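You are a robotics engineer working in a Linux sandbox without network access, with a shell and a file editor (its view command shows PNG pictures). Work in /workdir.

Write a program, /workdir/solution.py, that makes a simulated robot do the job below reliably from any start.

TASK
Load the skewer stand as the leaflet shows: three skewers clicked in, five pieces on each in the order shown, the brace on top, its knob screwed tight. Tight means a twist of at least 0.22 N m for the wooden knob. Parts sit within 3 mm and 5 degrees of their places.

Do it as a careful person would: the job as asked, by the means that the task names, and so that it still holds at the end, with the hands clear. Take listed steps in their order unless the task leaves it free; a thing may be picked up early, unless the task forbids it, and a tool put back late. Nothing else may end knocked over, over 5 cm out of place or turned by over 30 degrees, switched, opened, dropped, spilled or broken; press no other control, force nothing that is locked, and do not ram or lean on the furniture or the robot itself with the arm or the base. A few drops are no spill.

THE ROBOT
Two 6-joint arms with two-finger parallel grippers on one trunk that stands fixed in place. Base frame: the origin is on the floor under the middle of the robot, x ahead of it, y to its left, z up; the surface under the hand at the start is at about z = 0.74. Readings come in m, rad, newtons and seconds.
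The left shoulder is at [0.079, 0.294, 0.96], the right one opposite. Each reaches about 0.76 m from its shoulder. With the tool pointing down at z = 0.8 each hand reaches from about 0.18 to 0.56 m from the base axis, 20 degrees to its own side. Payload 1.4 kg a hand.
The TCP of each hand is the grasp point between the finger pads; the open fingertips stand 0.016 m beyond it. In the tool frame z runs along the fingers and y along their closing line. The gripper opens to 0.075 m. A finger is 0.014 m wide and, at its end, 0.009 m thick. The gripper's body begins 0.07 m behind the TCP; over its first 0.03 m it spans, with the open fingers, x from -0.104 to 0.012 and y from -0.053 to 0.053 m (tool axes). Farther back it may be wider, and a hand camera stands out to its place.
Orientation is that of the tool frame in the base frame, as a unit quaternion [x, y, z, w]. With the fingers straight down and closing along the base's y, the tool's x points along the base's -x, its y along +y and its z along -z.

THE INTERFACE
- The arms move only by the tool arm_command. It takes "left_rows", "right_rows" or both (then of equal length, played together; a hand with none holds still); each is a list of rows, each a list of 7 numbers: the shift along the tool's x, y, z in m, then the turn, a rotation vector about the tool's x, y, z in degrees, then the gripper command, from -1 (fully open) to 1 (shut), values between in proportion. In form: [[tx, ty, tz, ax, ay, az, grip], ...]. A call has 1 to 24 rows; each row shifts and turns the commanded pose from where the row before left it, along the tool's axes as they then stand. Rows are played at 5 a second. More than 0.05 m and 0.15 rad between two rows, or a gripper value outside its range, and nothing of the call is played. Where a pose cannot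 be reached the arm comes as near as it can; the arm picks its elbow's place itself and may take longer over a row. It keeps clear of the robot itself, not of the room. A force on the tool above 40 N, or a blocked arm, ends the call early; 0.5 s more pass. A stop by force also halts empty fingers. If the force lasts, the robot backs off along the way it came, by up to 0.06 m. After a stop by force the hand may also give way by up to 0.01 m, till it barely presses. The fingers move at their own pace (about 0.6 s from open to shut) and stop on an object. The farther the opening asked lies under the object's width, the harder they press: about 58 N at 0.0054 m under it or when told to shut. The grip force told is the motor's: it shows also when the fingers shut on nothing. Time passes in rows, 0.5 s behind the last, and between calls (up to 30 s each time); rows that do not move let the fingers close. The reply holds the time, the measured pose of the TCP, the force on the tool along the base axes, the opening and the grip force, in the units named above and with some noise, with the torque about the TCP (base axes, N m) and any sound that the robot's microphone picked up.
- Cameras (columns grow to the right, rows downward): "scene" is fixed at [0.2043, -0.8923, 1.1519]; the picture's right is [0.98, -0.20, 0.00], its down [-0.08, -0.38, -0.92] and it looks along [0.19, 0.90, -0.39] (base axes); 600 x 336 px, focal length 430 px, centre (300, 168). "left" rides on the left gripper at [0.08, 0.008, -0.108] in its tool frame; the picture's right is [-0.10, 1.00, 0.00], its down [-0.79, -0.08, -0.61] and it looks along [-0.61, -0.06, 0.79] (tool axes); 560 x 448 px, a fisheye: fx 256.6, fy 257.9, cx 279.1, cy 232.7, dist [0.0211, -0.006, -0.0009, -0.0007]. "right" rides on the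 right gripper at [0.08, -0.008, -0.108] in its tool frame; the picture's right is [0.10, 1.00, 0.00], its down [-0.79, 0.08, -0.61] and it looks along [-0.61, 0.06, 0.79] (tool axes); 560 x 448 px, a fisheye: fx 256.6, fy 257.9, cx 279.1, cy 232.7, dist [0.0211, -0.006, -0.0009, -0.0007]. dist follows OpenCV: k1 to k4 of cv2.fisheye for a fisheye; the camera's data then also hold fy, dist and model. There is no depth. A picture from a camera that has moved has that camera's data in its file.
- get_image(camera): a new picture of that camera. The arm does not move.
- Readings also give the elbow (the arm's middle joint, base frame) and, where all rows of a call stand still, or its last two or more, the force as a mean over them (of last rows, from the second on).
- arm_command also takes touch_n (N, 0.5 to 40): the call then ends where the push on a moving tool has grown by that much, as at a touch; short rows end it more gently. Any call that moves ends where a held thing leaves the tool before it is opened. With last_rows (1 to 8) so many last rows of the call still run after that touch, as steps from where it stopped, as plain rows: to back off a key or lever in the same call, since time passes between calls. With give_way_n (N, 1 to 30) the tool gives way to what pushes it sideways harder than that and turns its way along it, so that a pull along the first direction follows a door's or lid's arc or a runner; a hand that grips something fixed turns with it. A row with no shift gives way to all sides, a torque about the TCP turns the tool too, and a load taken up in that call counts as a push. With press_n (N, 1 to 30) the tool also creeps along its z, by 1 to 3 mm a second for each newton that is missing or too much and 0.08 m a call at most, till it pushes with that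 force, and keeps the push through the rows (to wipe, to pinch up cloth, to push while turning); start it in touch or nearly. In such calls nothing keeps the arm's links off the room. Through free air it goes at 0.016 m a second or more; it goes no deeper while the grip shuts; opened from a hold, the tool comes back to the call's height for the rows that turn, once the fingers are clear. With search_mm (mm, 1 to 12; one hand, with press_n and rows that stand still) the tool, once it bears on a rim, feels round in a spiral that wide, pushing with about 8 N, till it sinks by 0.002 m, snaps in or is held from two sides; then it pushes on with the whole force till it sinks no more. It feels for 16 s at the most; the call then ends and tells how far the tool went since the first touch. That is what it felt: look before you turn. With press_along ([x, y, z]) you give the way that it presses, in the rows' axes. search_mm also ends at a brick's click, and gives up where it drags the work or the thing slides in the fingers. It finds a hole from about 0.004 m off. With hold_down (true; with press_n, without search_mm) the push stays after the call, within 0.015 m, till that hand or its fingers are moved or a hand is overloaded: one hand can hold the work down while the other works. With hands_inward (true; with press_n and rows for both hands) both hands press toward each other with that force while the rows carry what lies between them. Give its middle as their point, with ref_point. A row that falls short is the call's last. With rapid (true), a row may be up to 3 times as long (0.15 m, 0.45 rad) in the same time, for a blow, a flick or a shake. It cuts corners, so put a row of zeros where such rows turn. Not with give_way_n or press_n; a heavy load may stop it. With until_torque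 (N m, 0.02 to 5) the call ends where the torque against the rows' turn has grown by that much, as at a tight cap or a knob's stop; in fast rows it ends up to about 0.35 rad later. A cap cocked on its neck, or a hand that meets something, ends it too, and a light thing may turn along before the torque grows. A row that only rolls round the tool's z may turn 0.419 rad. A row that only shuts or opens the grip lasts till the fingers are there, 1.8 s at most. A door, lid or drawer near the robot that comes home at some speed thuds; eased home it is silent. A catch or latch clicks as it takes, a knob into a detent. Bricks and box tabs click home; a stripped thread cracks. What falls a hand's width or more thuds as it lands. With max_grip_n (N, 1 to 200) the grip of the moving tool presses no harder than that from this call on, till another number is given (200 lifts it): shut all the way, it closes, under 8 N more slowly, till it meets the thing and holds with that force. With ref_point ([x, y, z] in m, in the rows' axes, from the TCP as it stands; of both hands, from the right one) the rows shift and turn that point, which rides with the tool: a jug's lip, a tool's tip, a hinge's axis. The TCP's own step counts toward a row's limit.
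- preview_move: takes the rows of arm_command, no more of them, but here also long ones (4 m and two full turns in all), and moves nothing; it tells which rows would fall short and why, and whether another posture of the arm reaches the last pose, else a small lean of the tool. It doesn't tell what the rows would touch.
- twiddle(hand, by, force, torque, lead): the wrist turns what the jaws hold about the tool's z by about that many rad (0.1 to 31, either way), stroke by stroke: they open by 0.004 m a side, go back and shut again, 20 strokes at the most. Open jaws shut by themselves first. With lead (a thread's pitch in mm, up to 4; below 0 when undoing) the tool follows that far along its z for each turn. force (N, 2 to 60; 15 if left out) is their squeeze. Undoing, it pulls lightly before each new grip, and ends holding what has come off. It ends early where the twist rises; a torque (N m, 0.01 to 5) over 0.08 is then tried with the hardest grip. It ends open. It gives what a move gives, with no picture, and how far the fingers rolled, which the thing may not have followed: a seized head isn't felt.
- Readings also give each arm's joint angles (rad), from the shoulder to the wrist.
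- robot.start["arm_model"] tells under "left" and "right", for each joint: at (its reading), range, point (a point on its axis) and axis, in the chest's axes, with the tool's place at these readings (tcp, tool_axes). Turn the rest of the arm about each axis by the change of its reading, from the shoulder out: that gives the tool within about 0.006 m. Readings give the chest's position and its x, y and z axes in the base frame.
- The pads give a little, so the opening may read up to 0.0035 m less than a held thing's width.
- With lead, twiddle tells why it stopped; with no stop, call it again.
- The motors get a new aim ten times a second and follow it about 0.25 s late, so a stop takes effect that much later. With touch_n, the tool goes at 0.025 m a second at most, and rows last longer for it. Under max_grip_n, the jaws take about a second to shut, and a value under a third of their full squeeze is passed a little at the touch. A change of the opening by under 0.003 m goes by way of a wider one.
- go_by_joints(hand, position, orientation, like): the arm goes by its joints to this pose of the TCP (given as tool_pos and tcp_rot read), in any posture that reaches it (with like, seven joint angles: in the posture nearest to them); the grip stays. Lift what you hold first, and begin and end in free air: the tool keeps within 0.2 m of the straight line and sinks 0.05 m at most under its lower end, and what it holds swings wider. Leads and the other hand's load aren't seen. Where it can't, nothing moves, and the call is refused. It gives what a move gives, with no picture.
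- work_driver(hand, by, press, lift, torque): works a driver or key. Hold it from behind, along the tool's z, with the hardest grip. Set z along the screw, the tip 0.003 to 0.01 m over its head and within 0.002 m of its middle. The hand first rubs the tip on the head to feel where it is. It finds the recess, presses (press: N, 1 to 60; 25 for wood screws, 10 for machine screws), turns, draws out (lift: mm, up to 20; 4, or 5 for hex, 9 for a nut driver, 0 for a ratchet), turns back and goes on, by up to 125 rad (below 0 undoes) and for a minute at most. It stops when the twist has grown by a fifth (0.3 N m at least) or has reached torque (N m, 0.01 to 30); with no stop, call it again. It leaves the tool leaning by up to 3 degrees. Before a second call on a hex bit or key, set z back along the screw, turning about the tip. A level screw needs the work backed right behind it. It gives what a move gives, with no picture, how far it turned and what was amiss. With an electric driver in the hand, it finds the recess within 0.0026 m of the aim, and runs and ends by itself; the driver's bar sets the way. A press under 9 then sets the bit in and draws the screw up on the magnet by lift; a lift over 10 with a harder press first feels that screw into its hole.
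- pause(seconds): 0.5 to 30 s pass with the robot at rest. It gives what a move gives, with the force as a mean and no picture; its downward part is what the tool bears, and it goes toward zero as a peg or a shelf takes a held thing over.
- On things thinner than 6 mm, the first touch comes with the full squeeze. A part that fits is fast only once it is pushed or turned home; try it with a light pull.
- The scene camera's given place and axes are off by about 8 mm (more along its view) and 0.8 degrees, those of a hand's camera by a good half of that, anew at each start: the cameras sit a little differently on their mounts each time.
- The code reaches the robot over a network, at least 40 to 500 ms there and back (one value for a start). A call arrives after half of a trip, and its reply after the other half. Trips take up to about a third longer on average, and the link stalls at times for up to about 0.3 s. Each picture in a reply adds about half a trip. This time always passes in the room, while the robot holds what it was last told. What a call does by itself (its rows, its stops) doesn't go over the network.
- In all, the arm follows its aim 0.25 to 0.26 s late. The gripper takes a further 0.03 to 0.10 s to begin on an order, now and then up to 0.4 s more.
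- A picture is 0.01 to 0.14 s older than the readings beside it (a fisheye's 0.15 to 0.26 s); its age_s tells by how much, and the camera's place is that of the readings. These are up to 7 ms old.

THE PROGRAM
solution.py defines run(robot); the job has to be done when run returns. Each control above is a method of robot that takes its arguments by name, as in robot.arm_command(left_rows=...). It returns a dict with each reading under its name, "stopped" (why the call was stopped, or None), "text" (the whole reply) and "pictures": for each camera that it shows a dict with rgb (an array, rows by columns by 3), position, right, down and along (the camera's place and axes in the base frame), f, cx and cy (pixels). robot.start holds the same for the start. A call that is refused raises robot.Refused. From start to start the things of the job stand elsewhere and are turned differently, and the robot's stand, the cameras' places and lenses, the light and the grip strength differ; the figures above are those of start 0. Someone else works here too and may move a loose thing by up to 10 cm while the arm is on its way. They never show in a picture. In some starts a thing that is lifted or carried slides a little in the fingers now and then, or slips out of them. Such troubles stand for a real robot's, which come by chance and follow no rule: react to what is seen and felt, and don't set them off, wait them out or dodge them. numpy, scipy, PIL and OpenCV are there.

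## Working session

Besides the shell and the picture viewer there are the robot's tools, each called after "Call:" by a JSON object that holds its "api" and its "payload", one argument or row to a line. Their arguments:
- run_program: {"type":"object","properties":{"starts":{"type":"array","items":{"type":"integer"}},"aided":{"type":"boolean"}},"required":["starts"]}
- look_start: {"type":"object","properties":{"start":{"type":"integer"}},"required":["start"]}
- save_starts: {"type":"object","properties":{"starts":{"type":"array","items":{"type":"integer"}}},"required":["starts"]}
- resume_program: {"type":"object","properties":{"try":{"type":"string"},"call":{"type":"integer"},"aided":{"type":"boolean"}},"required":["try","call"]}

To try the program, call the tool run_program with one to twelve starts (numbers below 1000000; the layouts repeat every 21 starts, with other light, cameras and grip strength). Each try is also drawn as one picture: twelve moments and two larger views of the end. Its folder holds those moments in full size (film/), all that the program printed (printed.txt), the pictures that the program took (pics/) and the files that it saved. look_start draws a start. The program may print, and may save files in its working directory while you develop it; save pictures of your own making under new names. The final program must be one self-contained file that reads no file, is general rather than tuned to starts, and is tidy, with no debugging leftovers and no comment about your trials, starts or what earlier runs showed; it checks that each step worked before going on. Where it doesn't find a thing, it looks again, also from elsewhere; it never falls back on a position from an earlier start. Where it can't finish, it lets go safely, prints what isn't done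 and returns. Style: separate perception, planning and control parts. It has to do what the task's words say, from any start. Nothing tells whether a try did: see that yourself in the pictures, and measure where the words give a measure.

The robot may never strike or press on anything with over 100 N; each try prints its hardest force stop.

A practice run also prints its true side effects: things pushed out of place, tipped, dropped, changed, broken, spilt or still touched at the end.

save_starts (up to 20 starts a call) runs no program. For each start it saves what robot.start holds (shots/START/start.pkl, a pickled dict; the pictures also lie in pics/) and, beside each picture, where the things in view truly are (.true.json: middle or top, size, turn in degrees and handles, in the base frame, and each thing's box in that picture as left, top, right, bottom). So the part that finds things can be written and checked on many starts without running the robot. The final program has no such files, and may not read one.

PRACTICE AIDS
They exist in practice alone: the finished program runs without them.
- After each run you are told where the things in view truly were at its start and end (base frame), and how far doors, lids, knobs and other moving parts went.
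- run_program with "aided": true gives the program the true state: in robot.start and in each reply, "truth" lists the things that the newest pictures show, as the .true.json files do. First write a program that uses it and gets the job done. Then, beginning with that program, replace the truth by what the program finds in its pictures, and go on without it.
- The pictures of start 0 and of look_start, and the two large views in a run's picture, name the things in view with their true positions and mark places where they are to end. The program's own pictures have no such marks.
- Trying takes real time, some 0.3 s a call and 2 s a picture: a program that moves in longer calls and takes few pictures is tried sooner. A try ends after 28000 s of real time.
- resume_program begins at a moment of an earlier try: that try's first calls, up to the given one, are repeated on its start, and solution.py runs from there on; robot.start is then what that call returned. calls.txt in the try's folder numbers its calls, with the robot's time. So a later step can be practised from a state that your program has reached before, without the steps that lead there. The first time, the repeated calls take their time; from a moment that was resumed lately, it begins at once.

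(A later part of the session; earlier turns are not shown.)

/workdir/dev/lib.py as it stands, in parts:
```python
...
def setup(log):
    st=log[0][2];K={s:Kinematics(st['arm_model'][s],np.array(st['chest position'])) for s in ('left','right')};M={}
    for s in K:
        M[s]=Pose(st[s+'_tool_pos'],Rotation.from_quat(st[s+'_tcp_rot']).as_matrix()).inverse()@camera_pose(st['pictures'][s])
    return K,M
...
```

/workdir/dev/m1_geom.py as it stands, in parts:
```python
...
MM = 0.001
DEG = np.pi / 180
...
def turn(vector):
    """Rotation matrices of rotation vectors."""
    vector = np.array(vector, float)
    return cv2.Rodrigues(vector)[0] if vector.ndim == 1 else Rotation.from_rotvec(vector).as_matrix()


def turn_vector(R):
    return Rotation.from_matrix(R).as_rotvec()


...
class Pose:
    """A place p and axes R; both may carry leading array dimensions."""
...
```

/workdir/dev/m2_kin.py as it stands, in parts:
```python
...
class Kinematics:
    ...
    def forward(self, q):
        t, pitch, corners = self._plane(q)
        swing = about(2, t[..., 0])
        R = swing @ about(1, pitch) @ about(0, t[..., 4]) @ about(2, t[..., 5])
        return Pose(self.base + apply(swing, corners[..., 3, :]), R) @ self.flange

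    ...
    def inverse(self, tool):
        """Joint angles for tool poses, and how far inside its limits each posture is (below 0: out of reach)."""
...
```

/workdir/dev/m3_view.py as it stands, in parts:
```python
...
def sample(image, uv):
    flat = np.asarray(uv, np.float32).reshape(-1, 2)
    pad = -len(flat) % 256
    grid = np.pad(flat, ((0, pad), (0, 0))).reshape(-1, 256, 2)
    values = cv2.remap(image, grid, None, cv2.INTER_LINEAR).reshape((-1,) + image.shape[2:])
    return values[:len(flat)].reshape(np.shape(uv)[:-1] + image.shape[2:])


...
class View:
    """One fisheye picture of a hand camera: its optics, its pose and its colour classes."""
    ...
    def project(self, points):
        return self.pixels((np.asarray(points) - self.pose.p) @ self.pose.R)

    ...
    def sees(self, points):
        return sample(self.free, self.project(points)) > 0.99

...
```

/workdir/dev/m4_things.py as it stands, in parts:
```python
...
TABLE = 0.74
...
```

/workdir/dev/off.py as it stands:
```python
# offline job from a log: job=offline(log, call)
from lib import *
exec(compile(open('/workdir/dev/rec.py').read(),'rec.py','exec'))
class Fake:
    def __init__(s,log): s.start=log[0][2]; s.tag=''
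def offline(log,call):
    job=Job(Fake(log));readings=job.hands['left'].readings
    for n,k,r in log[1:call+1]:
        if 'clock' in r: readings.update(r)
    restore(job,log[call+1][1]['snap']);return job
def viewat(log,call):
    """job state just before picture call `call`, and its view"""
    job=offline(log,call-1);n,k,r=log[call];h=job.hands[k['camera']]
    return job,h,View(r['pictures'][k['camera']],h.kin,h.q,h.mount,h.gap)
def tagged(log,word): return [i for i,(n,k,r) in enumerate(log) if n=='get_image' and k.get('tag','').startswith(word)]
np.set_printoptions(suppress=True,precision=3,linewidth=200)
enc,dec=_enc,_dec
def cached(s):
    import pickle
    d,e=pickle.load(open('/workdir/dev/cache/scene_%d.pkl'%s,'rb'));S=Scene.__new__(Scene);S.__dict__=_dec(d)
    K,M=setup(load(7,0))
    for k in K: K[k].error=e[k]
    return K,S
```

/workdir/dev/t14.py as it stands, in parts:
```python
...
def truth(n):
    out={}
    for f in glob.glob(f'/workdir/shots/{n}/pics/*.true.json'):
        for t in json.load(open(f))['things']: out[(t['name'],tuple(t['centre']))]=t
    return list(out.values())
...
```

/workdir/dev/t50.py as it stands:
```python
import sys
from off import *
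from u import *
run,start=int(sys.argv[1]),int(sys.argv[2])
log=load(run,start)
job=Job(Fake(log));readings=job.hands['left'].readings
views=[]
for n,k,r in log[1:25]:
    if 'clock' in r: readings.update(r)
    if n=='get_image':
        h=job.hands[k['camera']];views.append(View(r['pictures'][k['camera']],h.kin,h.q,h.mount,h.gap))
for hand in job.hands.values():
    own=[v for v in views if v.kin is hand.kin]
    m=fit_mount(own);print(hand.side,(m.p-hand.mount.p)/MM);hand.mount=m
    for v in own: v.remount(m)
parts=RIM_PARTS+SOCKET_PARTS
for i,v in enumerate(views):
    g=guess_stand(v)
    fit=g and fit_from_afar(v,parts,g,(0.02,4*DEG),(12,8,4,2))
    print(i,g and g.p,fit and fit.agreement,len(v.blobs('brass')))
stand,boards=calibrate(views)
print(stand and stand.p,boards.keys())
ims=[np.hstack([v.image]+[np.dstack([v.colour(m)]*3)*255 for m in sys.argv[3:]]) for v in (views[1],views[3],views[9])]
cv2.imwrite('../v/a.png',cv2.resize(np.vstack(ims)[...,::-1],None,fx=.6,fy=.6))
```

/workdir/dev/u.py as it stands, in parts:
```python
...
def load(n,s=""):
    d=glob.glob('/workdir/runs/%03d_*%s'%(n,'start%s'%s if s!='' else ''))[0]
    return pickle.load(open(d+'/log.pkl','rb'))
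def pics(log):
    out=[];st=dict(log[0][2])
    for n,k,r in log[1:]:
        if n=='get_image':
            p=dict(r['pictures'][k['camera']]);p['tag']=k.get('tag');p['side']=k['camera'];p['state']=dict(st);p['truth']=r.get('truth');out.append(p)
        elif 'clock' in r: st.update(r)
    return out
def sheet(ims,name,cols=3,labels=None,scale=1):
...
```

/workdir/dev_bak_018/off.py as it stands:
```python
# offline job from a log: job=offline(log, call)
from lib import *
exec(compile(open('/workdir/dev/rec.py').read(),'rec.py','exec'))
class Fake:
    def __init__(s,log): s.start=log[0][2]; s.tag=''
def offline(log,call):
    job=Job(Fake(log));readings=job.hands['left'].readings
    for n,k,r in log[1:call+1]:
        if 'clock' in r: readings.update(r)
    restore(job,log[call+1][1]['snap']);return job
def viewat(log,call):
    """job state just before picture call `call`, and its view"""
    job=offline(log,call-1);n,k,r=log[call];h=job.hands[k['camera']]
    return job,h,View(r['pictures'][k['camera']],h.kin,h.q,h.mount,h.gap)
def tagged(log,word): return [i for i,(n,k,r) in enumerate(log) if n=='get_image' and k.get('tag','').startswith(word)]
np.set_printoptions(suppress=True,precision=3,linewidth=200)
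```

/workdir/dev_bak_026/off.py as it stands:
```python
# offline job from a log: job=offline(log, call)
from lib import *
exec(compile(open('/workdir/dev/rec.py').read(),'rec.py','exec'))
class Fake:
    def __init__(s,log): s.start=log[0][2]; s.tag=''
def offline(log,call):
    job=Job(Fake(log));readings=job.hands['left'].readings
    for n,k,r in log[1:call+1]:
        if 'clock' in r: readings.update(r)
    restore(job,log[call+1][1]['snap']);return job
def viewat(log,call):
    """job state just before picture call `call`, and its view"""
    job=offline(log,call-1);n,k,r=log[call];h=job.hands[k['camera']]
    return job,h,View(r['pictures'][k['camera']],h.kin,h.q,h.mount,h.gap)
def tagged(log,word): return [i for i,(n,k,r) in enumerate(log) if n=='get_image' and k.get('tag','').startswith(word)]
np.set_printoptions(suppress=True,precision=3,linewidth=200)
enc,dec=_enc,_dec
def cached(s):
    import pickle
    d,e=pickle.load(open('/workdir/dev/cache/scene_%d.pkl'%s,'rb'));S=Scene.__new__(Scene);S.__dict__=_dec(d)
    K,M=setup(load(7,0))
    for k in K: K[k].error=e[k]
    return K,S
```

View /workdir/v/a.png

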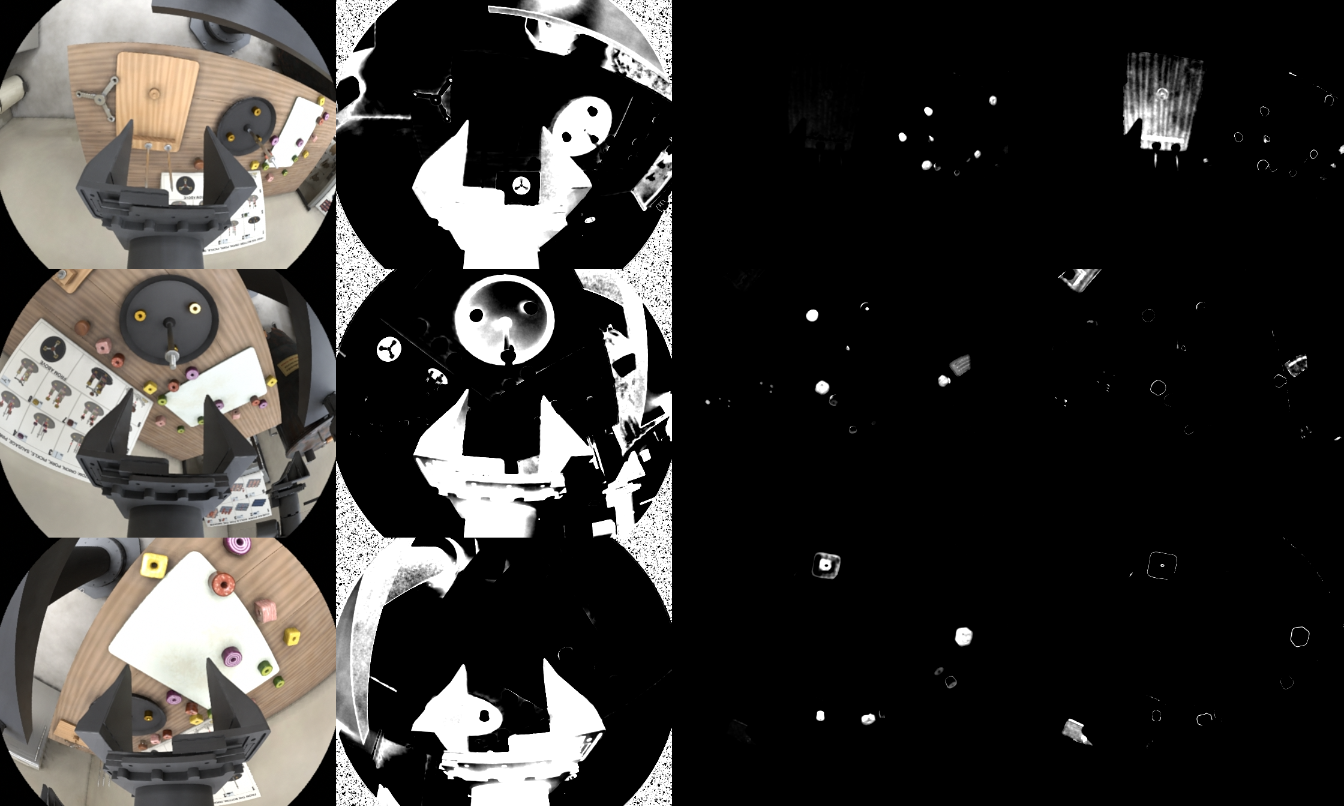

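```bash
cd /workdir/runs; sed -n 201,234p 027_start60/printed.txt | cut -c1-170; sed -n 18,23p 027_start60/printed.txt | cut -c1-170;  sed -n 132,148p 027_start60/printed.txt | cut -c1-170; cd ../dev; cat sh.py t30.py; python - <<'E'
from off import *
log=load(27,60)
print([(i,log[i][1]['tag']) for i in tagged(log,'') if 200<i<232])
E
```

```text
[202 367s] pork left [455.85 340.16 752.77] to [501.2  -18.14 836.  ] cost 1.28 tilt 38 hold 38
    ways ['2: 0.68', '2: 0.68', '2: 0.69', '89: 0.70']
    examine [ 8.63  1.04 -2.1 ] tilt 2 agree 0.68
    at [-5.68 -0.48  3.26] [-0.    1.8  -3.78] agree 0.49 err [ 3.2   1.45 -5.47]
    gap 29.4 held [-1.75  1.04 -1.19]
    in hand [2.62 0.07 0.16] [0.17 2.75 0.65] agree 0.81
    stand [-0.42  1.57  1.79] [-0.07  0.14  0.18] agree 0.69
    miss [5.68 1.66] height 19.4 lean 11.6
      aim [-0.28 -1.06] twist 0.0 height 6.2
    in hand [ 1.68 -0.09 -1.11] [-0.51  0.63 -0.53] agree 0.79
    stand [0.55 1.61 1.6 ] [-0.11  0.11  0.06] agree 0.68
    miss [-0.98  0.3 ] height 8.1 lean 10.8
      aim [-0.36 -0.84] twist 0.0 height 12.9
    in hand [ 2.91 -0.01 -0.32] [ 0.04  3.16 -0.23] agree 0.81
    stand [0.53 2.37 1.41] [-0.19  0.21  0.35] agree 0.70
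    miss [ 2.22 -1.37] height 12.0 lean 10.8
      aim [-0.78 -0.48] twist 0.0 height 2.8
    in hand [ 1.75 -0.11 -1.19] [-0.57  0.49 -0.06] agree 0.80
    stand [0.1  1.33 2.2 ] [-0.04  0.2   0.08] agree 0.62
    miss [-3.24 -0.58] height 3.6 lean 11.0
      aim [0.63 0.21] twist 0.0 height 11.6
    in hand [ 2.95 -0.06 -0.34] [-0.23  3.37 -0.51] agree 0.79
    stand [-0.07  0.68  2.51] [-0.31  0.12 -0.01] agree 0.71
    miss [ 2.9  -1.33] height 10.3 lean 11.5
      aim [-0.54 -1.87] twist 0.0 height 4.6
    dipped 3.2 off [1.95 2.39] F [-0.6  0.4  0.2]
    > 224 stopped in row 2 (left hand): the force on the tool changed by as much as was asked; the commanded pose now li
    lowered 1.7 of 95.0 off [ 6.56 -1.37] F [-0.1 -0.3  0.1] gap 29.4
    lowered 68.0 of 95.0 off [ 18.09 -11.77] F [ 2.7 -1.1  1.6] gap 29.4
    lowered 68.8 of 95.0 off [ 19.56 -13.72] F [ 4.  -2.2 -0.1] gap 29.4
    stand [ 0.45 -0.37  2.22] [-0.14  0.08  0.35] agree 0.66
    shows 0.09873061
Setback with the pork: it didn't stay in its place
    follow stand [-1.01  1.48  0.  ] [0.56, 0.38, 0.38, 0.41, 0.48, 0.56, 0.47, 0.41, 0.4, 0.4, 0.38]
[24 29s] skewer right [ 546.95 -279.77  774.5 ] to [ 500.42 -128.99  770.5 ] cost 0.15 tilt 18 hold 18
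    ways ['1: 0.70']
    examine [ 0.19 -0.78  0.89] tilt 1 agree 0.70
    at [-0.58 -0.26  0.52] [-0.24  0.87  0.06] agree 0.72 err [-1.85 -1.4  -4.54]
Setback with the skewer: it isn't between the jaws
[33 74s] skewer right [ 546.56 -280.8   775.91] to [ 500.42 -128.99  770.5 ] cost 0.19 tilt 17 hold 18
[131 213s] onion right [563.72 135.52 759.43] to [ 500.42 -128.99  840.5 ] cost 2.19 tilt 50 hold 50
    ways ['6: 0.66', '20: 0.77', '9: 0.69', '83: 0.37']
    examine [-1.83  2.49  5.14] tilt 20 agree 0.77
Setback with the onion: it lies otherwise than it seemed
[135 226s] onion left [561.88 138.02 764.56] to [ 500.42 -128.99  885.5 ] cost 2.62 tilt 30 hold 50
    ways ['5: 0.69', '2: 0.91']
    examine [ 0.77 -2.07 -4.1 ] tilt 2 agree 0.91
Setback with the onion: it lies otherwise than it seemed
[139 241s] onion right [562.66 135.95 760.46] to [ 500.42 -128.99  840.5 ] cost 2.12 tilt 50 hold 50
    ways ['6: 0.59', '22: 0.78', '89: 0.38', '7: 0.65']
    examine [-0.16  2.14  3.  ] tilt 22 agree 0.78
Setback with the onion: it lies otherwise than it seemed
[143 253s] onion left [562.5  138.09 763.47] to [ 500.42 -128.99  885.5 ] cost 2.64 tilt 29 hold 50
    ways ['15: 0.64', '1: 0.92']
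    examine [ 0.84 -1.6  -2.12] tilt 1 agree 0.92
Setback with the onion: it lies otherwise than it seemed
[146 265s] onion right [563.33 136.49 761.35] to [ 500.42 -128.99  840.5 ] cost 2.10 tilt 50 hold 50
# sh.py run start first last [cols] [scale] [crop x0 y0 x1 y1]: contact sheet of the program's pictures
import sys
from u import *
r,s,a,b=map(int,sys.argv[1:5]);cols=int(sys.argv[5]) if len(sys.argv)>5 else 3;sc=float(sys.argv[6]) if len(sys.argv)>6 else 1
c=list(map(int,sys.argv[7:11])) if len(sys.argv)>7 else [0,0,560,345]
P=pics(load(r,s));print(len(P));I=list(range(len(P)))[a:b]
sheet([P[i]['rgb'][c[1]:c[3],c[0]:c[2]] for i in I],'a',cols,['%d %s'%(i,P[i]['tag']) for i in I],sc)
from off import *
import sys
log=load(int(sys.argv[1]),sys.argv[2]);ims=[]
for c in map(int,sys.argv[3:]):
    job,h,v=viewat(log,c);S=job.scene;it=[];vv=v
    if h.load:
        kind=h.load.kind;f=fit_in_hand(v,Load(kind,getattr(h.load,'taken',h.load.pose),getattr(h.load,'bumped',False)))
        vv=v.without([f.pose.points(p.body) for p in kind.parts]);it=overlay(v,f.pose,kind.close_up(v,f.pose))
        print(c,'hand',f.x[:3]/MM,f.x[3:]/DEG,'%.2f'%f.agreement)
    g=fit_pose([vv],S.stand_parts(),S.stand,(4*MM,3*MM,0.5*DEG,1*DEG),(8,4,2,2))
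    print(c,'stand',g.x[:3]/MM,g.x[3:]/DEG,'doubt',g.doubt[:3]/MM,'%.2f'%g.agreement)
    ims.append(draw(v,it+overlay(vv,g.pose,S.stand_parts()),None,2)[:,140:980])
sheet(ims,'a',2)
[(202, 'done pork'), (204, 'hover pork'), (207, 'at pork'), (212, 'over pork'), (215, 'over pork'), (217, 'over pork'), (219, 'over pork'), (221, 'over pork'), (229, 'done pork'), (231, 'search')]
```

```bash
cd /workdir/dev; python t30.py 27 60 207 212 215 221; python - <<'E'
from off import *
log=load(27,60)
job=offline(log,210);k=job.hands['left'].kin
print(k.low,k.high)
for i in range(208,230):
    n,kw,r=log[i]
    if n=='arm_command':
        f=kw.get('follow')
        print(i,len(kw['left_rows']) if 'left_rows' in kw else 'R',np.array(r['left_joint angles'])[k.joints],'goal-q',f and (f[4][-1]-f[5])*1000,'lead',f and f[6]*1000,r['left_contact_force'],r['stopped'] and r['stopped'][:60])
E
```

```text
207 stand [0. 0. 0.] [0. 0. 0.] doubt [4. 4. 3.] 0.00
212 hand [-0.791  0.06  -1.746] [0.175 2.745 0.646] 0.81
212 stand [-0.462  1.585  1.809] [-0.07   0.154  0.209] doubt [0.147 0.156 0.169] 0.70
215 hand [-1.94  -0.031 -0.193] [-0.509  0.628 -0.525] 0.79
215 stand [0.487 1.639 1.671] [-0.106  0.135 -0.009] doubt [0.147 0.157 0.134] 0.69
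221 hand [-1.301 -0.035 -1.568] [-0.231  3.371 -0.515] 0.79
221 stand [-0.126  0.637  2.51 ] [-0.336  0.132 -0.279] doubt [0.139 0.152 0.147] 0.70
[-2.583 -1.536  0.035 -1.536  0.035 -2.059] [3.019 2.059 3.054 1.536 3.107 2.059]
208 3 [-0.098  0.492  2.302 -0.272  1.583  0.037] goal-q [-3.654 -6.301  3.682 -6.524 -0.94  -4.363] lead [  0.846 -16.201  13.582  -0.224   5.031   0.046] [0.2, 0.5, -0.4] None
209 1 [-0.098  0.49   2.304 -0.272  1.583  0.04 ] goal-q None lead None [1.4, 1.2, -1.3] None
210 5 [-0.098  0.396  2.278 -0.15   1.583  0.04 ] goal-q [-0.    -6.888  3.986 -0.672 -0.    -0.   ] lead [  0.    -14.544  -5.914   5.959   0.      0.   ] [0.0, 1.0, -0.5] None
211 17 [0.641 0.604 1.199 0.681 1.649 0.129] goal-q [-4.424 -1.174  2.895  0.559 -0.064 -6.59 ] lead [ 2.03   9.054 -8.36   6.66   6.263 -9.201] [-1.8, 1.2, -0.4] None
213 5 [0.641 0.457 1.6   0.237 1.667 0.108] goal-q [  1.414 -11.353   6.831  -9.095   4.557   0.38 ] lead [  5.778 -11.794  14.363  -9.227  10.857  -5.02 ] [0.8, -1.1, 0.4] None
214 4 [0.639 0.45  1.6   0.236 1.667 0.108] goal-q [ 2.    -1.953  0.     1.     0.     0.   ] lead [  2.    -13.747   0.      1.      0.      0.   ] [0.9, -1.0, -0.3] None
216 5 [0.632 0.588 1.267 0.607 1.651 0.112] goal-q [ 2.907 12.543 -3.172  4.334  4.237  2.036] lead [ -1.154  11.514 -12.056   8.703  -2.063   6.789] [-2.0, 1.2, -0.5] None
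218 5 [0.635 0.457 1.607 0.22  1.663 0.105] goal-q [  3.086 -13.067   9.924  -8.218   4.114  -0.911] lead [  6.934 -11.418  12.325 -10.107  10.414  -5.464] [1.2, -1.2, 0.0] None
220 5 [0.635 0.597 1.251 0.623 1.649 0.11 ] goal-q [ 1.038  6.887  3.93  -3.594  6.929  3.572] lead [ 5.538 13.438 -7.739  4.053  1.387  8.053] [-1.2, 0.6, -0.5] None
222 5 [0.637 0.45  1.609 0.22  1.665 0.101] goal-q [  4.62   -7.174   7.668 -10.475   3.256  -1.316] lead [  9.448 -14.532  14.655  -8.485   9.556  -6.716] [2.2, -0.3, -0.3] None
223 4 [0.634 0.464 1.616 0.206 1.663 0.101] goal-q [ 3.     6.449 -7.    14.     2.     0.   ] lead [ 3.    16.349 -7.    14.     2.     0.   ] [-0.6, 0.4, 0.2] None
224 9 [0.635 0.461 1.641 0.145 1.665 0.103] goal-q [   6.037  146.457  150.416 -255.329    3.424    2.505] lead [  2.272 -12.666  55.62  -42.818   1.772   1.428] [-0.1, -0.3, 0.1] stopped in row 2 (left hand): the force on the tool changed 
225 9 [ 0.639  0.59   1.78  -0.188  1.669  0.103] goal-q [ 2.475  6.021 62.757 -0.966  1.147  3.948] lead [ 6.975 15.921 72.657 -7.266  6.454  9.172] [2.7, -1.1, 1.6] None
226 5 [ 0.641  0.585  1.864 -0.344  1.672  0.105] goal-q [ 1.252 -1.511 60.477 19.692 -0.289 -0.193] lead [  5.391 -10.538  70.377  13.392   6.011   5.006] [4.0, -2.2, -0.1] None
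227 1 [ 0.641  0.583  1.874 -0.286  1.672  0.105] goal-q None lead None [0.6, -0.6, -0.1] None
228 5 [ 0.654  0.443  1.965 -0.23   1.677  0.106] goal-q [ -2.475 -11.508  49.305 -43.992   3.838   4.749] lead [  2.916 -11.474  10.229 -15.1    10.138   9.493] [2.2, 0.1, -0.3] None
```

View /workdir/v/a.png

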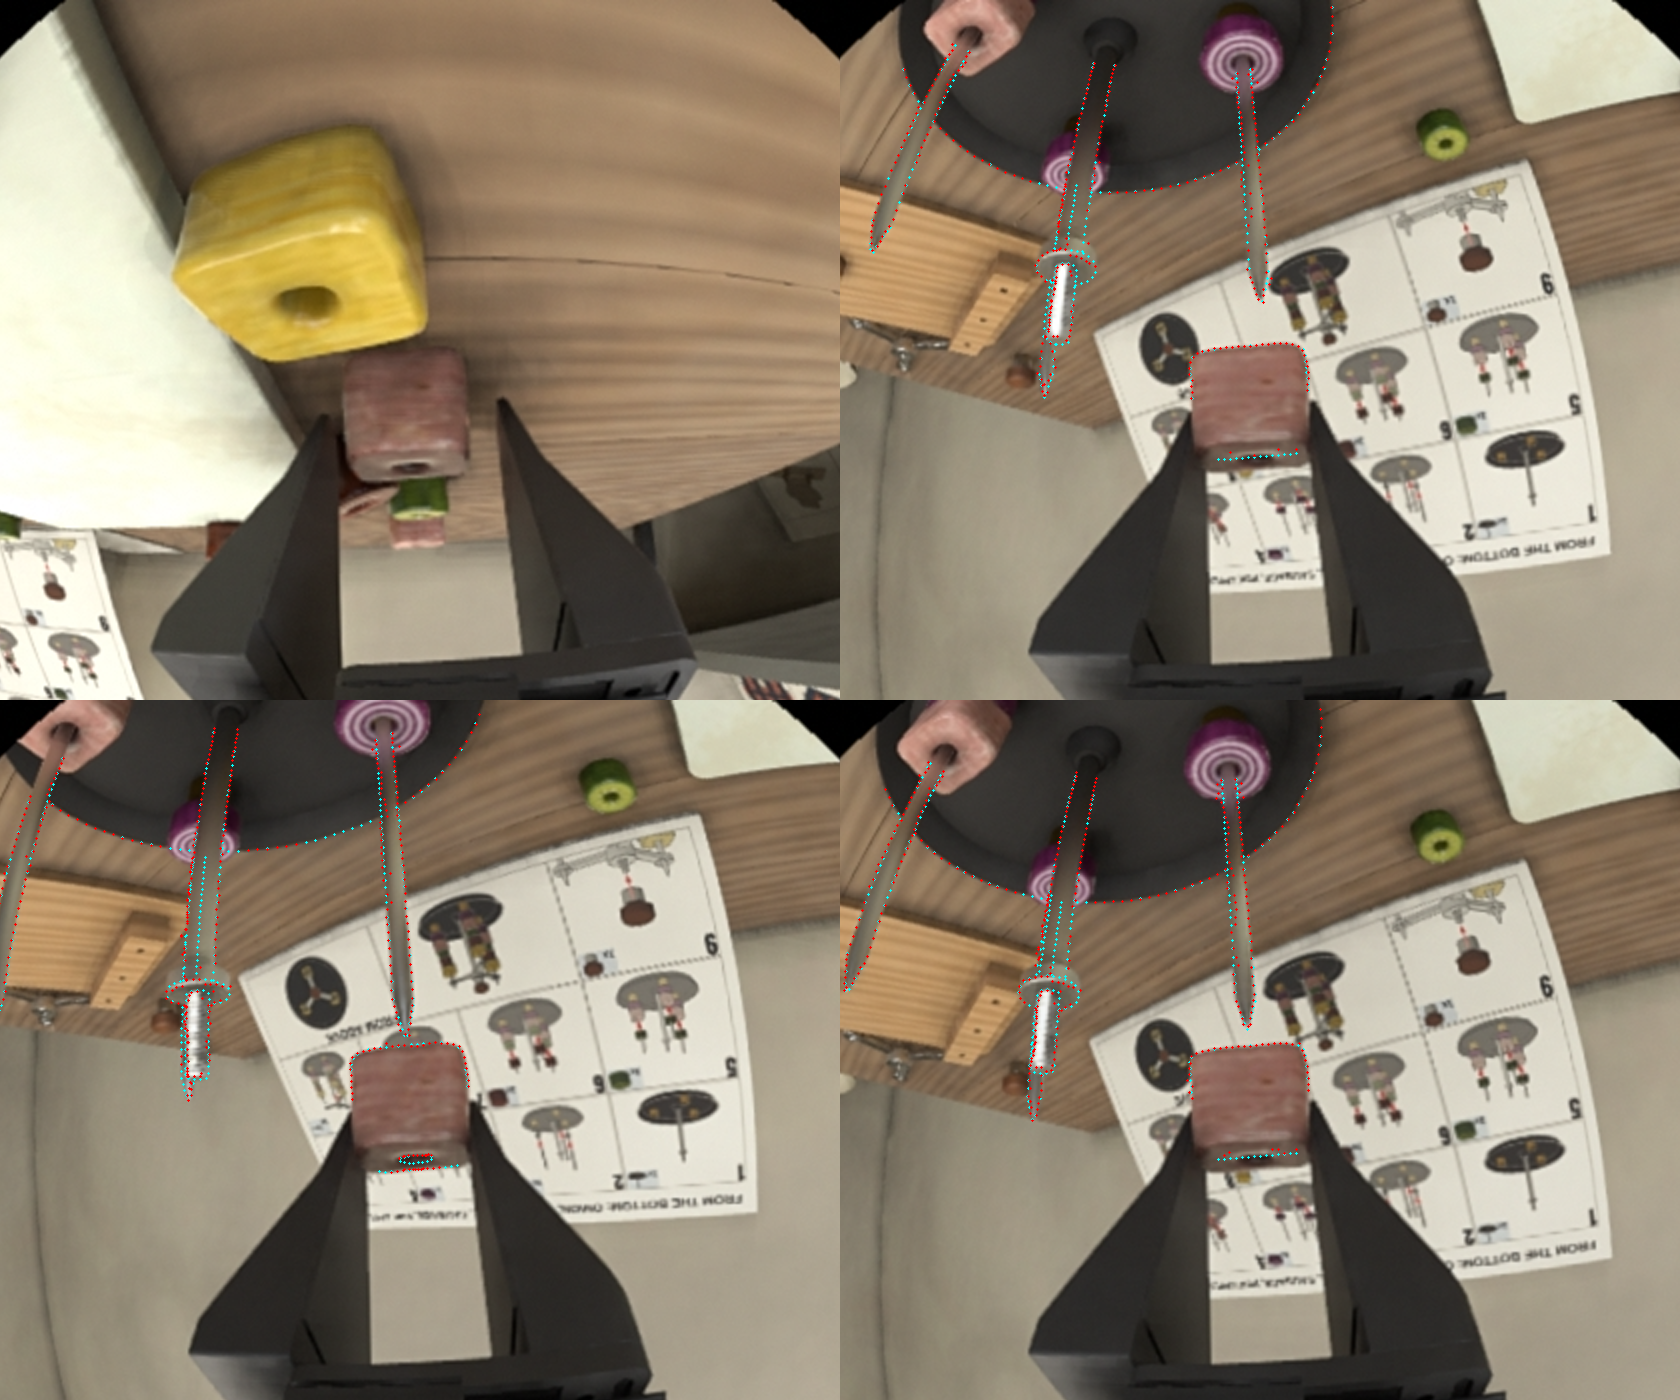

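```bash
cd /workdir/dev; python - <<'E'
from off import *
import glob,collections
log=load(27,60)
print(log[224][2]['text'][:1500])
C=collections.Counter()
import re
for d in glob.glob('/workdir/runs/02*/log.pkl'):
    for n,k,r in pickle.load(open(d,'rb')):
        if n=='arm_command' and r.get('stopped'): C[re.sub(r'[\d.]+','#',r['stopped'])]+=1
for k,v in C.most_common(): print(v,k)
E
```

```text
clock: 404.2
left_tool_pos: [0.5003, -0.0107, 0.9407]
left_tcp_rot: [0.218, 0.874, -0.117, 0.419]
left_contact_force: [-0.1, -0.3, 0.1]
left_moment: [0.01, 0.01, 0.02]
left_finger_gap: 0.0294
left_grip_force: 24.6
left_joint angles: [0.635, 0.461, 0.0, 1.641, 0.145, 1.665, 0.103]
left_elbow: [0.1679, 0.2191, 1.1974]
right_tool_pos: [0.2736, -0.4187, 0.9878]
right_tcp_rot: [0.131, 0.991, 0.013, 0.011]
right_contact_force: [0.0, 0.3, 0.2]
right_moment: [-0.03, -0.02, 0.0]
right_finger_gap: 0.0492
right_grip_force: 0.1
right_joint angles: [-0.49, 0.045, 0.0, 1.745, 1.339, 1.538, -0.227]
right_elbow: [0.0875, -0.3123, 1.2243]
left joints allow a turn about the tool's z of: [2.094, -1.92]
chest position: [0.0, 0.0001, 0.9602]
chest axes: [[1.0, 0.0, 0.0], [0.0, 1.0, 0.0], [0.0, 0.0, 1.0]]
stopped in row 2 (left hand): the force on the tool changed by as much as was asked; the commanded pose now lies on the row's line, as far along as the tool got
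12 stopped in row # (left hand): the arm was blocked; the commanded pose is now the measured one
2 stopped in row # (right hand): the force on the tool changed by as much as was asked; the commanded pose now lies on the row's line, as far along as the tool got
2 stopped in row # (right hand): the torque grew by the amount asked; the commanded pose is now the measured one
1 stopped in row # (left hand): the force on the tool changed by as much as was asked; the commanded pose now lies on the row's line, as far along as the tool got
1 stopped in row # (left hand): the force on the tool passed its limit at # N (the readings are from after the stop); the commanded pose is now the measured one
1 stopped in row # (left hand): the held thing left the tool; the commanded pose is now the measured one
```

```bash
cd /workdir/dev; cat > t51.py <<'E'
from off import *
import sys
run,start,side,c,e=int(sys.argv[1]),sys.argv[2],sys.argv[3],int(sys.argv[4]),int(sys.argv[5])
log=load(run,start)
job=offline(log,c);k=job.hands[side].kin
def steps(i):
    P=[Pose(np.zeros(3))]
    for row in log[i][1].get(side+'_rows',[]): P.append(P[-1]@Pose(row[:3],turn(np.array(row[3:6])*DEG)))
    return P
f=log[e][1]['follow'];aim=k.forward(f[5]+f[6])
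for i in range(e,c,-1):
    if log[i][0]=='arm_command': aim=aim@steps(i)[-1].inverse()
f=log[c][1]['follow'];before=k.forward(f[1]+f[2]);here=k.forward(f[5])
print('start meas',k.forward(f[1]).p/MM,'start aim',before.p/MM)
for P in steps(c)[:5]: print(' row',(before@P).p/MM,turn_vector((before@P).R@here.R.T)/DEG)
print('here',here.p/MM)
print('true aim after',aim.p/MM,turn_vector(aim.R@here.R.T)/DEG,(k.inverse(aim)[0]-f[5])*1000)
print('assumed',k.forward(f[5]+f[6]).p/MM,f[6]*1000)
print({a:b for a,b in log[c][1].items() if a not in('snap','follow',side+'_rows')})
E
python t51.py 27 60 left 224 230; python t51.py 27 60 left 224 232
```

```text
start meas [496.554  -7.31  938.742] start aim [494.783  -7.579 931.016]
 row [494.783  -7.579 931.016] [ 2.198  2.831 -0.189]
 row [495.108  -6.247 923.93 ] [ 1.805  2.43  -0.104]
 row [493.617  -7.599 910.418] [ 2.046  2.274 -0.123]
 row [492.83   -8.083 896.856] [1.788 2.439 0.078]
 row [492.315  -8.053 883.309] [1.85  2.42  0.088]
here [500.47  -10.554 939.867]
true aim after [499.882  -7.871 938.754] [0.358 0.304 0.076] [-3.249 -2.28   2.892  7.105 -0.305 -2.697]
assumed [494.783  -7.579 931.016] [  2.272 -12.666  55.62  -42.818   1.772   1.428]
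{'touch_n': 9, 'tag': 'over pork'}
start meas [496.554  -7.31  938.742] start aim [494.783  -7.579 931.016]
 row [494.783  -7.579 931.016] [ 2.198  2.831 -0.189]
 row [495.108  -6.247 923.93 ] [ 1.805  2.43  -0.104]
 row [493.617  -7.599 910.418] [ 2.046  2.274 -0.123]
 row [492.83   -8.083 896.856] [1.788 2.439 0.078]
 row [492.315  -8.053 883.309] [1.85  2.42  0.088]
here [500.47  -10.554 939.867]
true aim after [499.243  -7.74  938.997] [0.36  0.316 0.076] [-2.654 -4.624  5.216  7.367  0.099 -2.248]
assumed [494.783  -7.579 931.016] [  2.272 -12.666  55.62  -42.818   1.772   1.428]
{'touch_n': 9, 'tag': 'over pork'}
```

```bash
cd /workdir/dev; python t50.py 27 46 2>&1 | grep -v WARN; python - <<'E'
from off import *
log=load(27,46)
st=log[0][2]
sheet([st['pictures']['right']['rgb'][:345],st['pictures']['left']['rgb'][:345],st['pictures']['scene']['rgb']]+[p['rgb'][:345] for p in pics(log)[:6]],'a',3,None,0.8)
E
cat x_drop.py | head -60; ls x_*; grep -n "" ../runs/021_*/printed.txt | head -30
```

```text
left [-4.803  3.133  5.54 ]
right [ 2.593 -5.718  1.092]
0 [ 0.478 -0.118  0.74 ] 0.9716253472982006 9
1 [ 0.533 -0.149  0.74 ] 0.9491351853837294 8
2 [ 0.544 -0.148  0.74 ] 0.8220415695578708 11
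3 [ 0.554 -0.141  0.74 ] 0.8660490980306899 15
4 [ 0.552 -0.14   0.74 ] 0.8112375495496195 9
5 [ 0.547 -0.143  0.74 ] 0.858493988329516 7
6 [ 0.533 -0.153  0.74 ] 0.8358417106825587 6
7 [ 0.568 -0.169  0.74 ] 0.690858452538241 8
8 [ 0.566 -0.171  0.74 ] 0.7312762793552406 8
9 [ 0.534 -0.113  0.74 ] 0.7602630003700893 10
10 [ 0.527 -0.123  0.74 ] 0.7893388445245654 10
11 [ 0.522 -0.137  0.74 ] 0.7822266255924732 6
[ 0.548 -0.146  0.74 ] dict_keys(['white', 'wood'])
def main(robot):
    job=resumed(robot,'018_start7',24);S=job.scene
    for k,where in enumerate(([0.50,-0.30,0.86],[0.47,-0.07,0.80],[0.40,-0.25,0.90])):
        tr=next_transfer(job.kins,S,SKEWER);h=job.hands[tr.side];job.pick(h,tr)
        p=h.tool@h.load.pose
        if k==0: h.line(h.tool.shifted(np.array([-0.02,0.02,0.03])))
        else: job.travel(h,h.kin.readings_for(Pose(where,p.R)@h.load.pose.inverse())[0])
        h.load=None;h.jaws(0.02);robot.pause(seconds=2);robot.tag='dropped';h.look()
    job.search()
x_block.py
x_drop.py
1:start [0.24 1.39 0.53 0.66 2.06 0.53] [0.24 1.39 0.53 0.66 2.06 0.53]
2:    > 153 stops so far: 1
3:    > 153 stopped in row 10 (left hand): the arm was blocked; the commanded pose is now the measured one
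4:9 miss [ -0.38   8.38  58.08 -22.71   2.64   3.31] stopped in row 10 (left hand): the arm was blocked; the commanded pose is now the measured one [-0.7  1.6 -1.2] 
5:    > 155 heard: pop
6:    > 155 stops so far: 1
7:  back [ -13.29  -52.7   130.37 -132.21  -36.35   25.85]
8:    > 156 stops so far: 1
9:    > 157 heard: pop
10:    > 157 stops so far: 1
11:10 miss [-18.5   -7.74  48.72 -83.38  65.65 -15.19] None [ 2.8  1.2 -1.9] heard: popheard: pop
12:    > 159 stops so far: 1
13:  back [ 38.71   9.3  -45.63  71.79 -43.35   1.85]
14:    > 160 stops so far: 1
15:    > 161 stops so far: 1
16:12 miss [ -20.5    -1.35   38.32 -111.34   76.65  -16.19] None [ 4.5  2.  -1.5] heard: popheard: pop
17:    > 163 heard: snap
18:    > 163 stops so far: 2
19:    > 163 stopped in row 11 (left hand): the arm was blocked; the commanded pose is now the measured one
20:  back [ 178.71 -141.7    -7.63  111.79 -329.35   34.85]
21:    > 164 left hand out of reach, approached as far as the arm can: row 5 (row 5: the arm is stretched; short by 0.032 m
22:    > 164 stops so far: 3, the hardest at 40 N
23:    > 164 stopped in row 6 (left hand): the force on the tool passed its limit at 40 N (the readings are from after the 
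```

View /workdir/v/a.png

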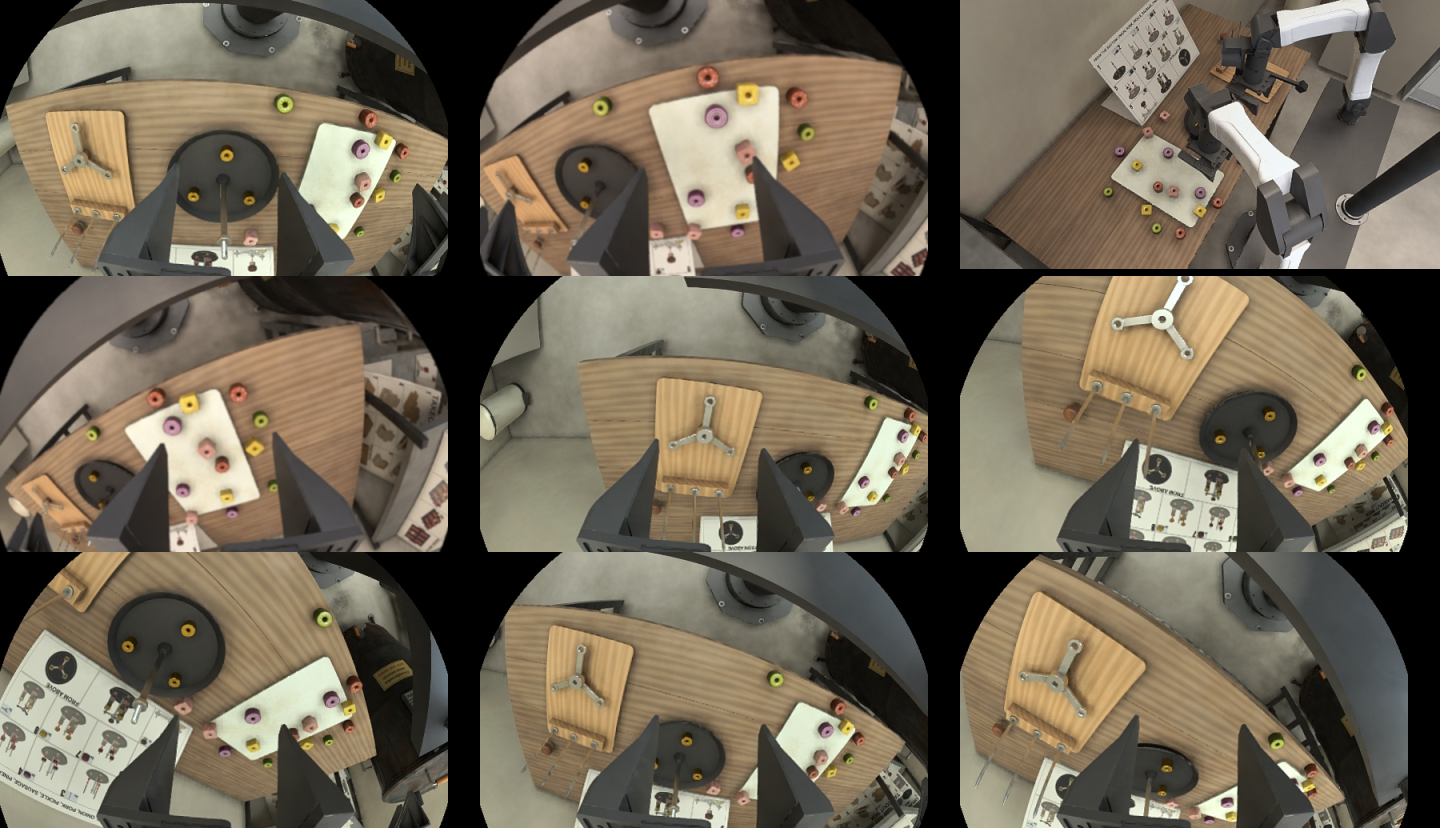

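Call:
{"api": "save_starts", "payload": {
  "starts": [100,101,102,103,104,105,106,107,108,109,110,111,112,113,114,115,116,117,118,119]
}}

```text
shots/100: start.pkl, pics/000_scene.true.json, pics/000_right.true.json, pics/000_left.true.json
shots/101: start.pkl, pics/000_scene.true.json, pics/000_right.true.json, pics/000_left.true.json
shots/102: start.pkl, pics/000_scene.true.json, pics/000_right.true.json, pics/000_left.true.json
shots/103: start.pkl, pics/000_scene.true.json, pics/000_right.true.json, pics/000_left.true.json
shots/104: start.pkl, pics/000_scene.true.json, pics/000_right.true.json, pics/000_left.true.json
shots/105: start.pkl, pics/000_scene.true.json, pics/000_right.true.json, pics/000_left.true.json
shots/106: start.pkl, pics/000_scene.true.json, pics/000_right.true.json, pics/000_left.true.json
shots/107: start.pkl, pics/000_scene.true.json, pics/000_right.true.json, pics/000_left.true.json
shots/108: start.pkl, pics/000_scene.true.json, pics/000_right.true.json, pics/000_left.true.json
shots/109: start.pkl, pics/000_scene.true.json, pics/000_right.true.json, pics/000_left.true.json
shots/110: start.pkl, pics/000_scene.true.json, pics/000_right.true.json, pics/000_left.true.json
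shots/111: start.pkl, pics/000_scene.true.json, pics/000_right.true.json, pics/000_left.true.json
shots/112: start.pkl, pics/000_scene.true.json, pics/000_right.true.json, pics/000_left.true.json
shots/113: start.pkl, pics/000_scene.true.json, pics/000_right.true.json, pics/000_left.true.json
shots/114: start.pkl, pics/000_scene.true.json, pics/000_right.true.json, pics/000_left.true.json
shots/115: start.pkl, pics/000_scene.true.json, pics/000_right.true.json, pics/000_left.true.json
shots/116: start.pkl, pics/000_scene.true.json, pics/000_right.true.json, pics/000_left.true.json
shots/117: start.pkl, pics/000_scene.true.json, pics/000_right.true.json, pics/000_left.true.json
shots/118: start.pkl, pics/000_scene.true.json, pics/000_right.true.json, pics/000_left.true.json
shots/119: start.pkl, pics/000_scene.true.json, pics/000_right.true.json, pics/000_left.true.json
```

Call:
{"api": "save_starts", "payload": {
  "starts": [120,121,122,123,124,125,126,127,128,129,130,131,132,133,134,135,136,137,138,139]
}}

```text
shots/120: start.pkl, pics/000_scene.true.json, pics/000_right.true.json, pics/000_left.true.json
shots/121: start.pkl, pics/000_scene.true.json, pics/000_right.true.json, pics/000_left.true.json
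shots/122: start.pkl, pics/000_scene.true.json, pics/000_right.true.json, pics/000_left.true.json
shots/123: start.pkl, pics/000_scene.true.json, pics/000_right.true.json, pics/000_left.true.json
shots/124: start.pkl, pics/000_scene.true.json, pics/000_right.true.json, pics/000_left.true.json
shots/125: start.pkl, pics/000_scene.true.json, pics/000_right.true.json, pics/000_left.true.json
shots/126: start.pkl, pics/000_scene.true.json, pics/000_right.true.json, pics/000_left.true.json
shots/127: start.pkl, pics/000_scene.true.json, pics/000_right.true.json, pics/000_left.true.json
shots/128: start.pkl, pics/000_scene.true.json, pics/000_right.true.json, pics/000_left.true.json
shots/129: start.pkl, pics/000_scene.true.json, pics/000_right.true.json, pics/000_left.true.json
shots/130: start.pkl, pics/000_scene.true.json, pics/000_right.true.json, pics/000_left.true.json
shots/131: start.pkl, pics/000_scene.true.json, pics/000_right.true.json, pics/000_left.true.json
shots/132: start.pkl, pics/000_scene.true.json, pics/000_right.true.json, pics/000_left.true.json
shots/133: start.pkl, pics/000_scene.true.json, pics/000_right.true.json, pics/000_left.true.json
shots/134: start.pkl, pics/000_scene.true.json, pics/000_right.true.json, pics/000_left.true.json
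shots/135: start.pkl, pics/000_scene.true.json, pics/000_right.true.json, pics/000_left.true.json
shots/136: start.pkl, pics/000_scene.true.json, pics/000_right.true.json, pics/000_left.true.json
shots/137: start.pkl, pics/000_scene.true.json, pics/000_right.true.json, pics/000_left.true.json
shots/138: start.pkl, pics/000_scene.true.json, pics/000_right.true.json, pics/000_left.true.json
shots/139: start.pkl, pics/000_scene.true.json, pics/000_right.true.json, pics/000_left.true.json
```

Call:
{"api": "save_starts", "payload": {
  "starts": [140,141,142,143,144,145,146,147,148,149,150,151,152,153,154,155,156,157,158,57]
}}

```text
shots/140: start.pkl, pics/000_scene.true.json, pics/000_right.true.json, pics/000_left.true.json
shots/141: start.pkl, pics/000_scene.true.json, pics/000_right.true.json, pics/000_left.true.json
shots/142: start.pkl, pics/000_scene.true.json, pics/000_right.true.json, pics/000_left.true.json
shots/143: start.pkl, pics/000_scene.true.json, pics/000_right.true.json, pics/000_left.true.json
shots/144: start.pkl, pics/000_scene.true.json, pics/000_right.true.json, pics/000_left.true.json
shots/145: start.pkl, pics/000_scene.true.json, pics/000_right.true.json, pics/000_left.true.json
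shots/146: start.pkl, pics/000_scene.true.json, pics/000_right.true.json, pics/000_left.true.json
shots/147: start.pkl, pics/000_scene.true.json, pics/000_right.true.json, pics/000_left.true.json
shots/148: start.pkl, pics/000_scene.true.json, pics/000_right.true.json, pics/000_left.true.json
shots/149: start.pkl, pics/000_scene.true.json, pics/000_right.true.json, pics/000_left.true.json
shots/150: start.pkl, pics/000_scene.true.json, pics/000_right.true.json, pics/000_left.true.json
shots/151: start.pkl, pics/000_scene.true.json, pics/000_right.true.json, pics/000_left.true.json
shots/152: start.pkl, pics/000_scene.true.json, pics/000_right.true.json, pics/000_left.true.json
shots/153: start.pkl, pics/000_scene.true.json, pics/000_right.true.json, pics/000_left.true.json
shots/154: start.pkl, pics/000_scene.true.json, pics/000_right.true.json, pics/000_left.true.json
shots/155: start.pkl, pics/000_scene.true.json, pics/000_right.true.json, pics/000_left.true.json
shots/156: start.pkl, pics/000_scene.true.json, pics/000_right.true.json, pics/000_left.true.json
shots/157: start.pkl, pics/000_scene.true.json, pics/000_right.true.json, pics/000_left.true.json
shots/158: start.pkl, pics/000_scene.true.json, pics/000_right.true.json, pics/000_left.true.json
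shots/57: start.pkl, pics/000_scene.true.json, pics/000_right.true.json, pics/000_left.true.json
```

```bash
cd /workdir/dev; cat > t52.py <<'E'
from off import *
import json,glob
NAMES={'red onion piece':'onion','pork cube':'pork','pickle chunk':'pickle','smoked sausage chunk':'sausage','pineapple chunk':'pineapple'}
def shot(s):
    st=pickle.load(open('/workdir/shots/%d/start.pkl'%s,'rb'));K,M=setup([(0,0,st)]);out={}
    for sd in K:
        v=View(st['pictures'][sd],K[sd],np.array(st[sd+'_joint angles'])[K[sd].joints],M[sd],0.075)
        v.truth=json.load(open('/workdir/shots/%d/pics/000_%s.true.json'%(s,sd)));out[sd]=v
    return out
SHOTS=sorted(int(d.split('/')[-1]) for d in glob.glob('/workdir/shots/*'))
if __name__=='__main__':
    print(shot(57)['right'].truth)
E
python t52.py | cut -c1-900
```

```text
{'time_s': 0.0, 'things': [{'name': 'skewer stand', 'centre': [0.415, -0.12, 0.831], 'size': [0.216, 0.211, 0.182], 'yaw': -90.0, 'tilt': 0, 'foot_top_z': [0.74, 0.922], 'box': [384, 184, 489, 321]}, {'name': 'three-armed brace', 'centre': [0.362, -0.565, 0.75], 'size': [0.131, 0.116, 0.014], 'yaw': -9.0, 'tilt': 6, 'foot_top_z': [0.735, 0.766], 'box': [151, 153, 235, 229]}, {'name': 'red onion piece', 'centre': [0.451, 0.027, 0.749], 'size': [0.035, 0.035, 0.018], 'yaw': 142.0, 'tilt': 0, 'foot_top_z': [0.74, 0.758], 'box': [466, 244, 482, 261]}, {'name': 'red onion piece', 'centre': [0.444, 0.184, 0.759], 'size': [0.035, 0.035, 0.018], 'yaw': 172.0, 'tilt': 0, 'foot_top_z': [0.75, 0.768], 'box': [504, 246, 518, 262]}, {'name': 'red onion piece', 'centre': [0.3, 0.306, 0.749], 'size': [0.035, 0.035, 0.018], 'yaw': -120.0, 'tilt': 0, 'foot_top_z': [0.74, 0.758], 'box': [547, 203, 559, 21
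```

```bash
cd /workdir/dev; cat > t53.py <<'E'
from t52 import *
rows=[]
def med(v,uv):
    rgb=np.median(sample(v.image,uv).reshape(-1,3),0);return rgb
for s in SHOTS:
    for sd,v in shot(s).items():
        grey=v.image[385:445,230:330].mean((0,1));row=dict(s=s,sd=sd,grey=grey)
        g=np.mgrid[0.2:0.62:0.01,-0.55:0.4:0.01].reshape(2,-1).T;g=np.c_[g,np.full(len(g),TABLE)];g=g[v.sees(g)]
        uv=v.project(g);ch=sample(v.chroma,uv);li=sample(v.light,uv)
        row['table']=med(v,uv[ch>0.12]);row['white']=med(v,uv[(ch<0.25)&(li>0.75)]) if sd=='left' else None
        for t in v.truth['things']:
            if 'brace' in t['name'] and t['centre'][2]>0.77 and sd=='right':
                l,tp,r,b=t['box'];m=np.mgrid[l+.2*(r-l):r-.2*(r-l),tp+.1*(b-tp):b-.1*(b-tp)].reshape(2,-1).T
                m=m[(sample(v.free,m)>.99)&(sample(v.chroma,m)>0.15)]
                if len(m)>50: row['wood']=med(v,m)
            if t['name'] in NAMES:
                l,tp,r,b=t['box'];m=np.mgrid[l+.22*(r-l):r-.22*(r-l),tp+.22*(b-tp):b-.22*(b-tp)].reshape(2,-1).T
                if r-l>22 and (sample(v.free,m)>.99).all():
                    li=sample(v.light,m);m=m[li>np.percentile(li,30)]
                    row.setdefault(NAMES[t['name']],[]).append(med(v,m))
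        rows.append(row)
pickle.dump(rows,open('cache/colours.pkl','wb'))
E
python t53.py; cat > t54.py <<'E'
import pickle,numpy as np
np.set_printoptions(suppress=True,precision=2,linewidth=200)
rows=pickle.load(open('cache/colours.pkl','rb'))
def hc(rgb,grey):
    l=np.log(rgb+3)-np.log(grey+3);r,y=l[0]-l[1],l[1]-l[2]-.02
    return np.degrees(np.arctan2(y,r)),np.hypot(r,y),l.mean()
for k in 'table white wood onion pork sausage pickle pineapple'.split():
    A=np.array([hc(x,r['grey']) for r in rows if r.get(k) is not None for x in (r[k] if isinstance(r[k],list) else [r[k]])])
    print(k,len(A),*[np.percentile(A[:,i],[0,2,10,50,90,98,100]) for i in range(3)])
print('grey',np.percentile([r['grey'].mean() for r in rows],[0,2,10,50,90,98,100]))
print('table raw',np.percentile([r['table'].mean() for r in rows],[0,2,10,50,90,98,100]))
R=sorted([r for r in rows if 'wood' in r],key=lambda r:hc(r['wood'],r['grey'])[1])
for r in R[:8]+R[-4:]: print(r['s'],r['grey'],r['table'],r['wood'],np.array(hc(r['table'],r['grey'])),np.array(hc(r['wood'],r['grey'])))
for r in rows:
    if r['s']==57: print(r['grey'],r['table'],np.array(hc(r['table'],r['grey'])))
E
python t54.py
```

```text
Traceback (most recent call last):
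  File "/workdir/dev/t53.py", line 17, in <module>
    l,tp,r,b=t['box'];m=np.mgrid[l+.22*(r-l):r-.22*(r-l),tp+.22*(b-tp):b-.22*(b-tp)].reshape(2,-1).T
             ~^^^^^^^
KeyError: 'box'
Traceback (most recent call last):
  File "/workdir/dev/t54.py", line 3, in <module>
    rows=pickle.load(open('cache/colours.pkl','rb'))
                     ~~~~^^^^^^^^^^^^^^^^^^^^^^^^^^
FileNotFoundError: [Errno 2] No such file or directory: 'cache/colours.pkl'
```

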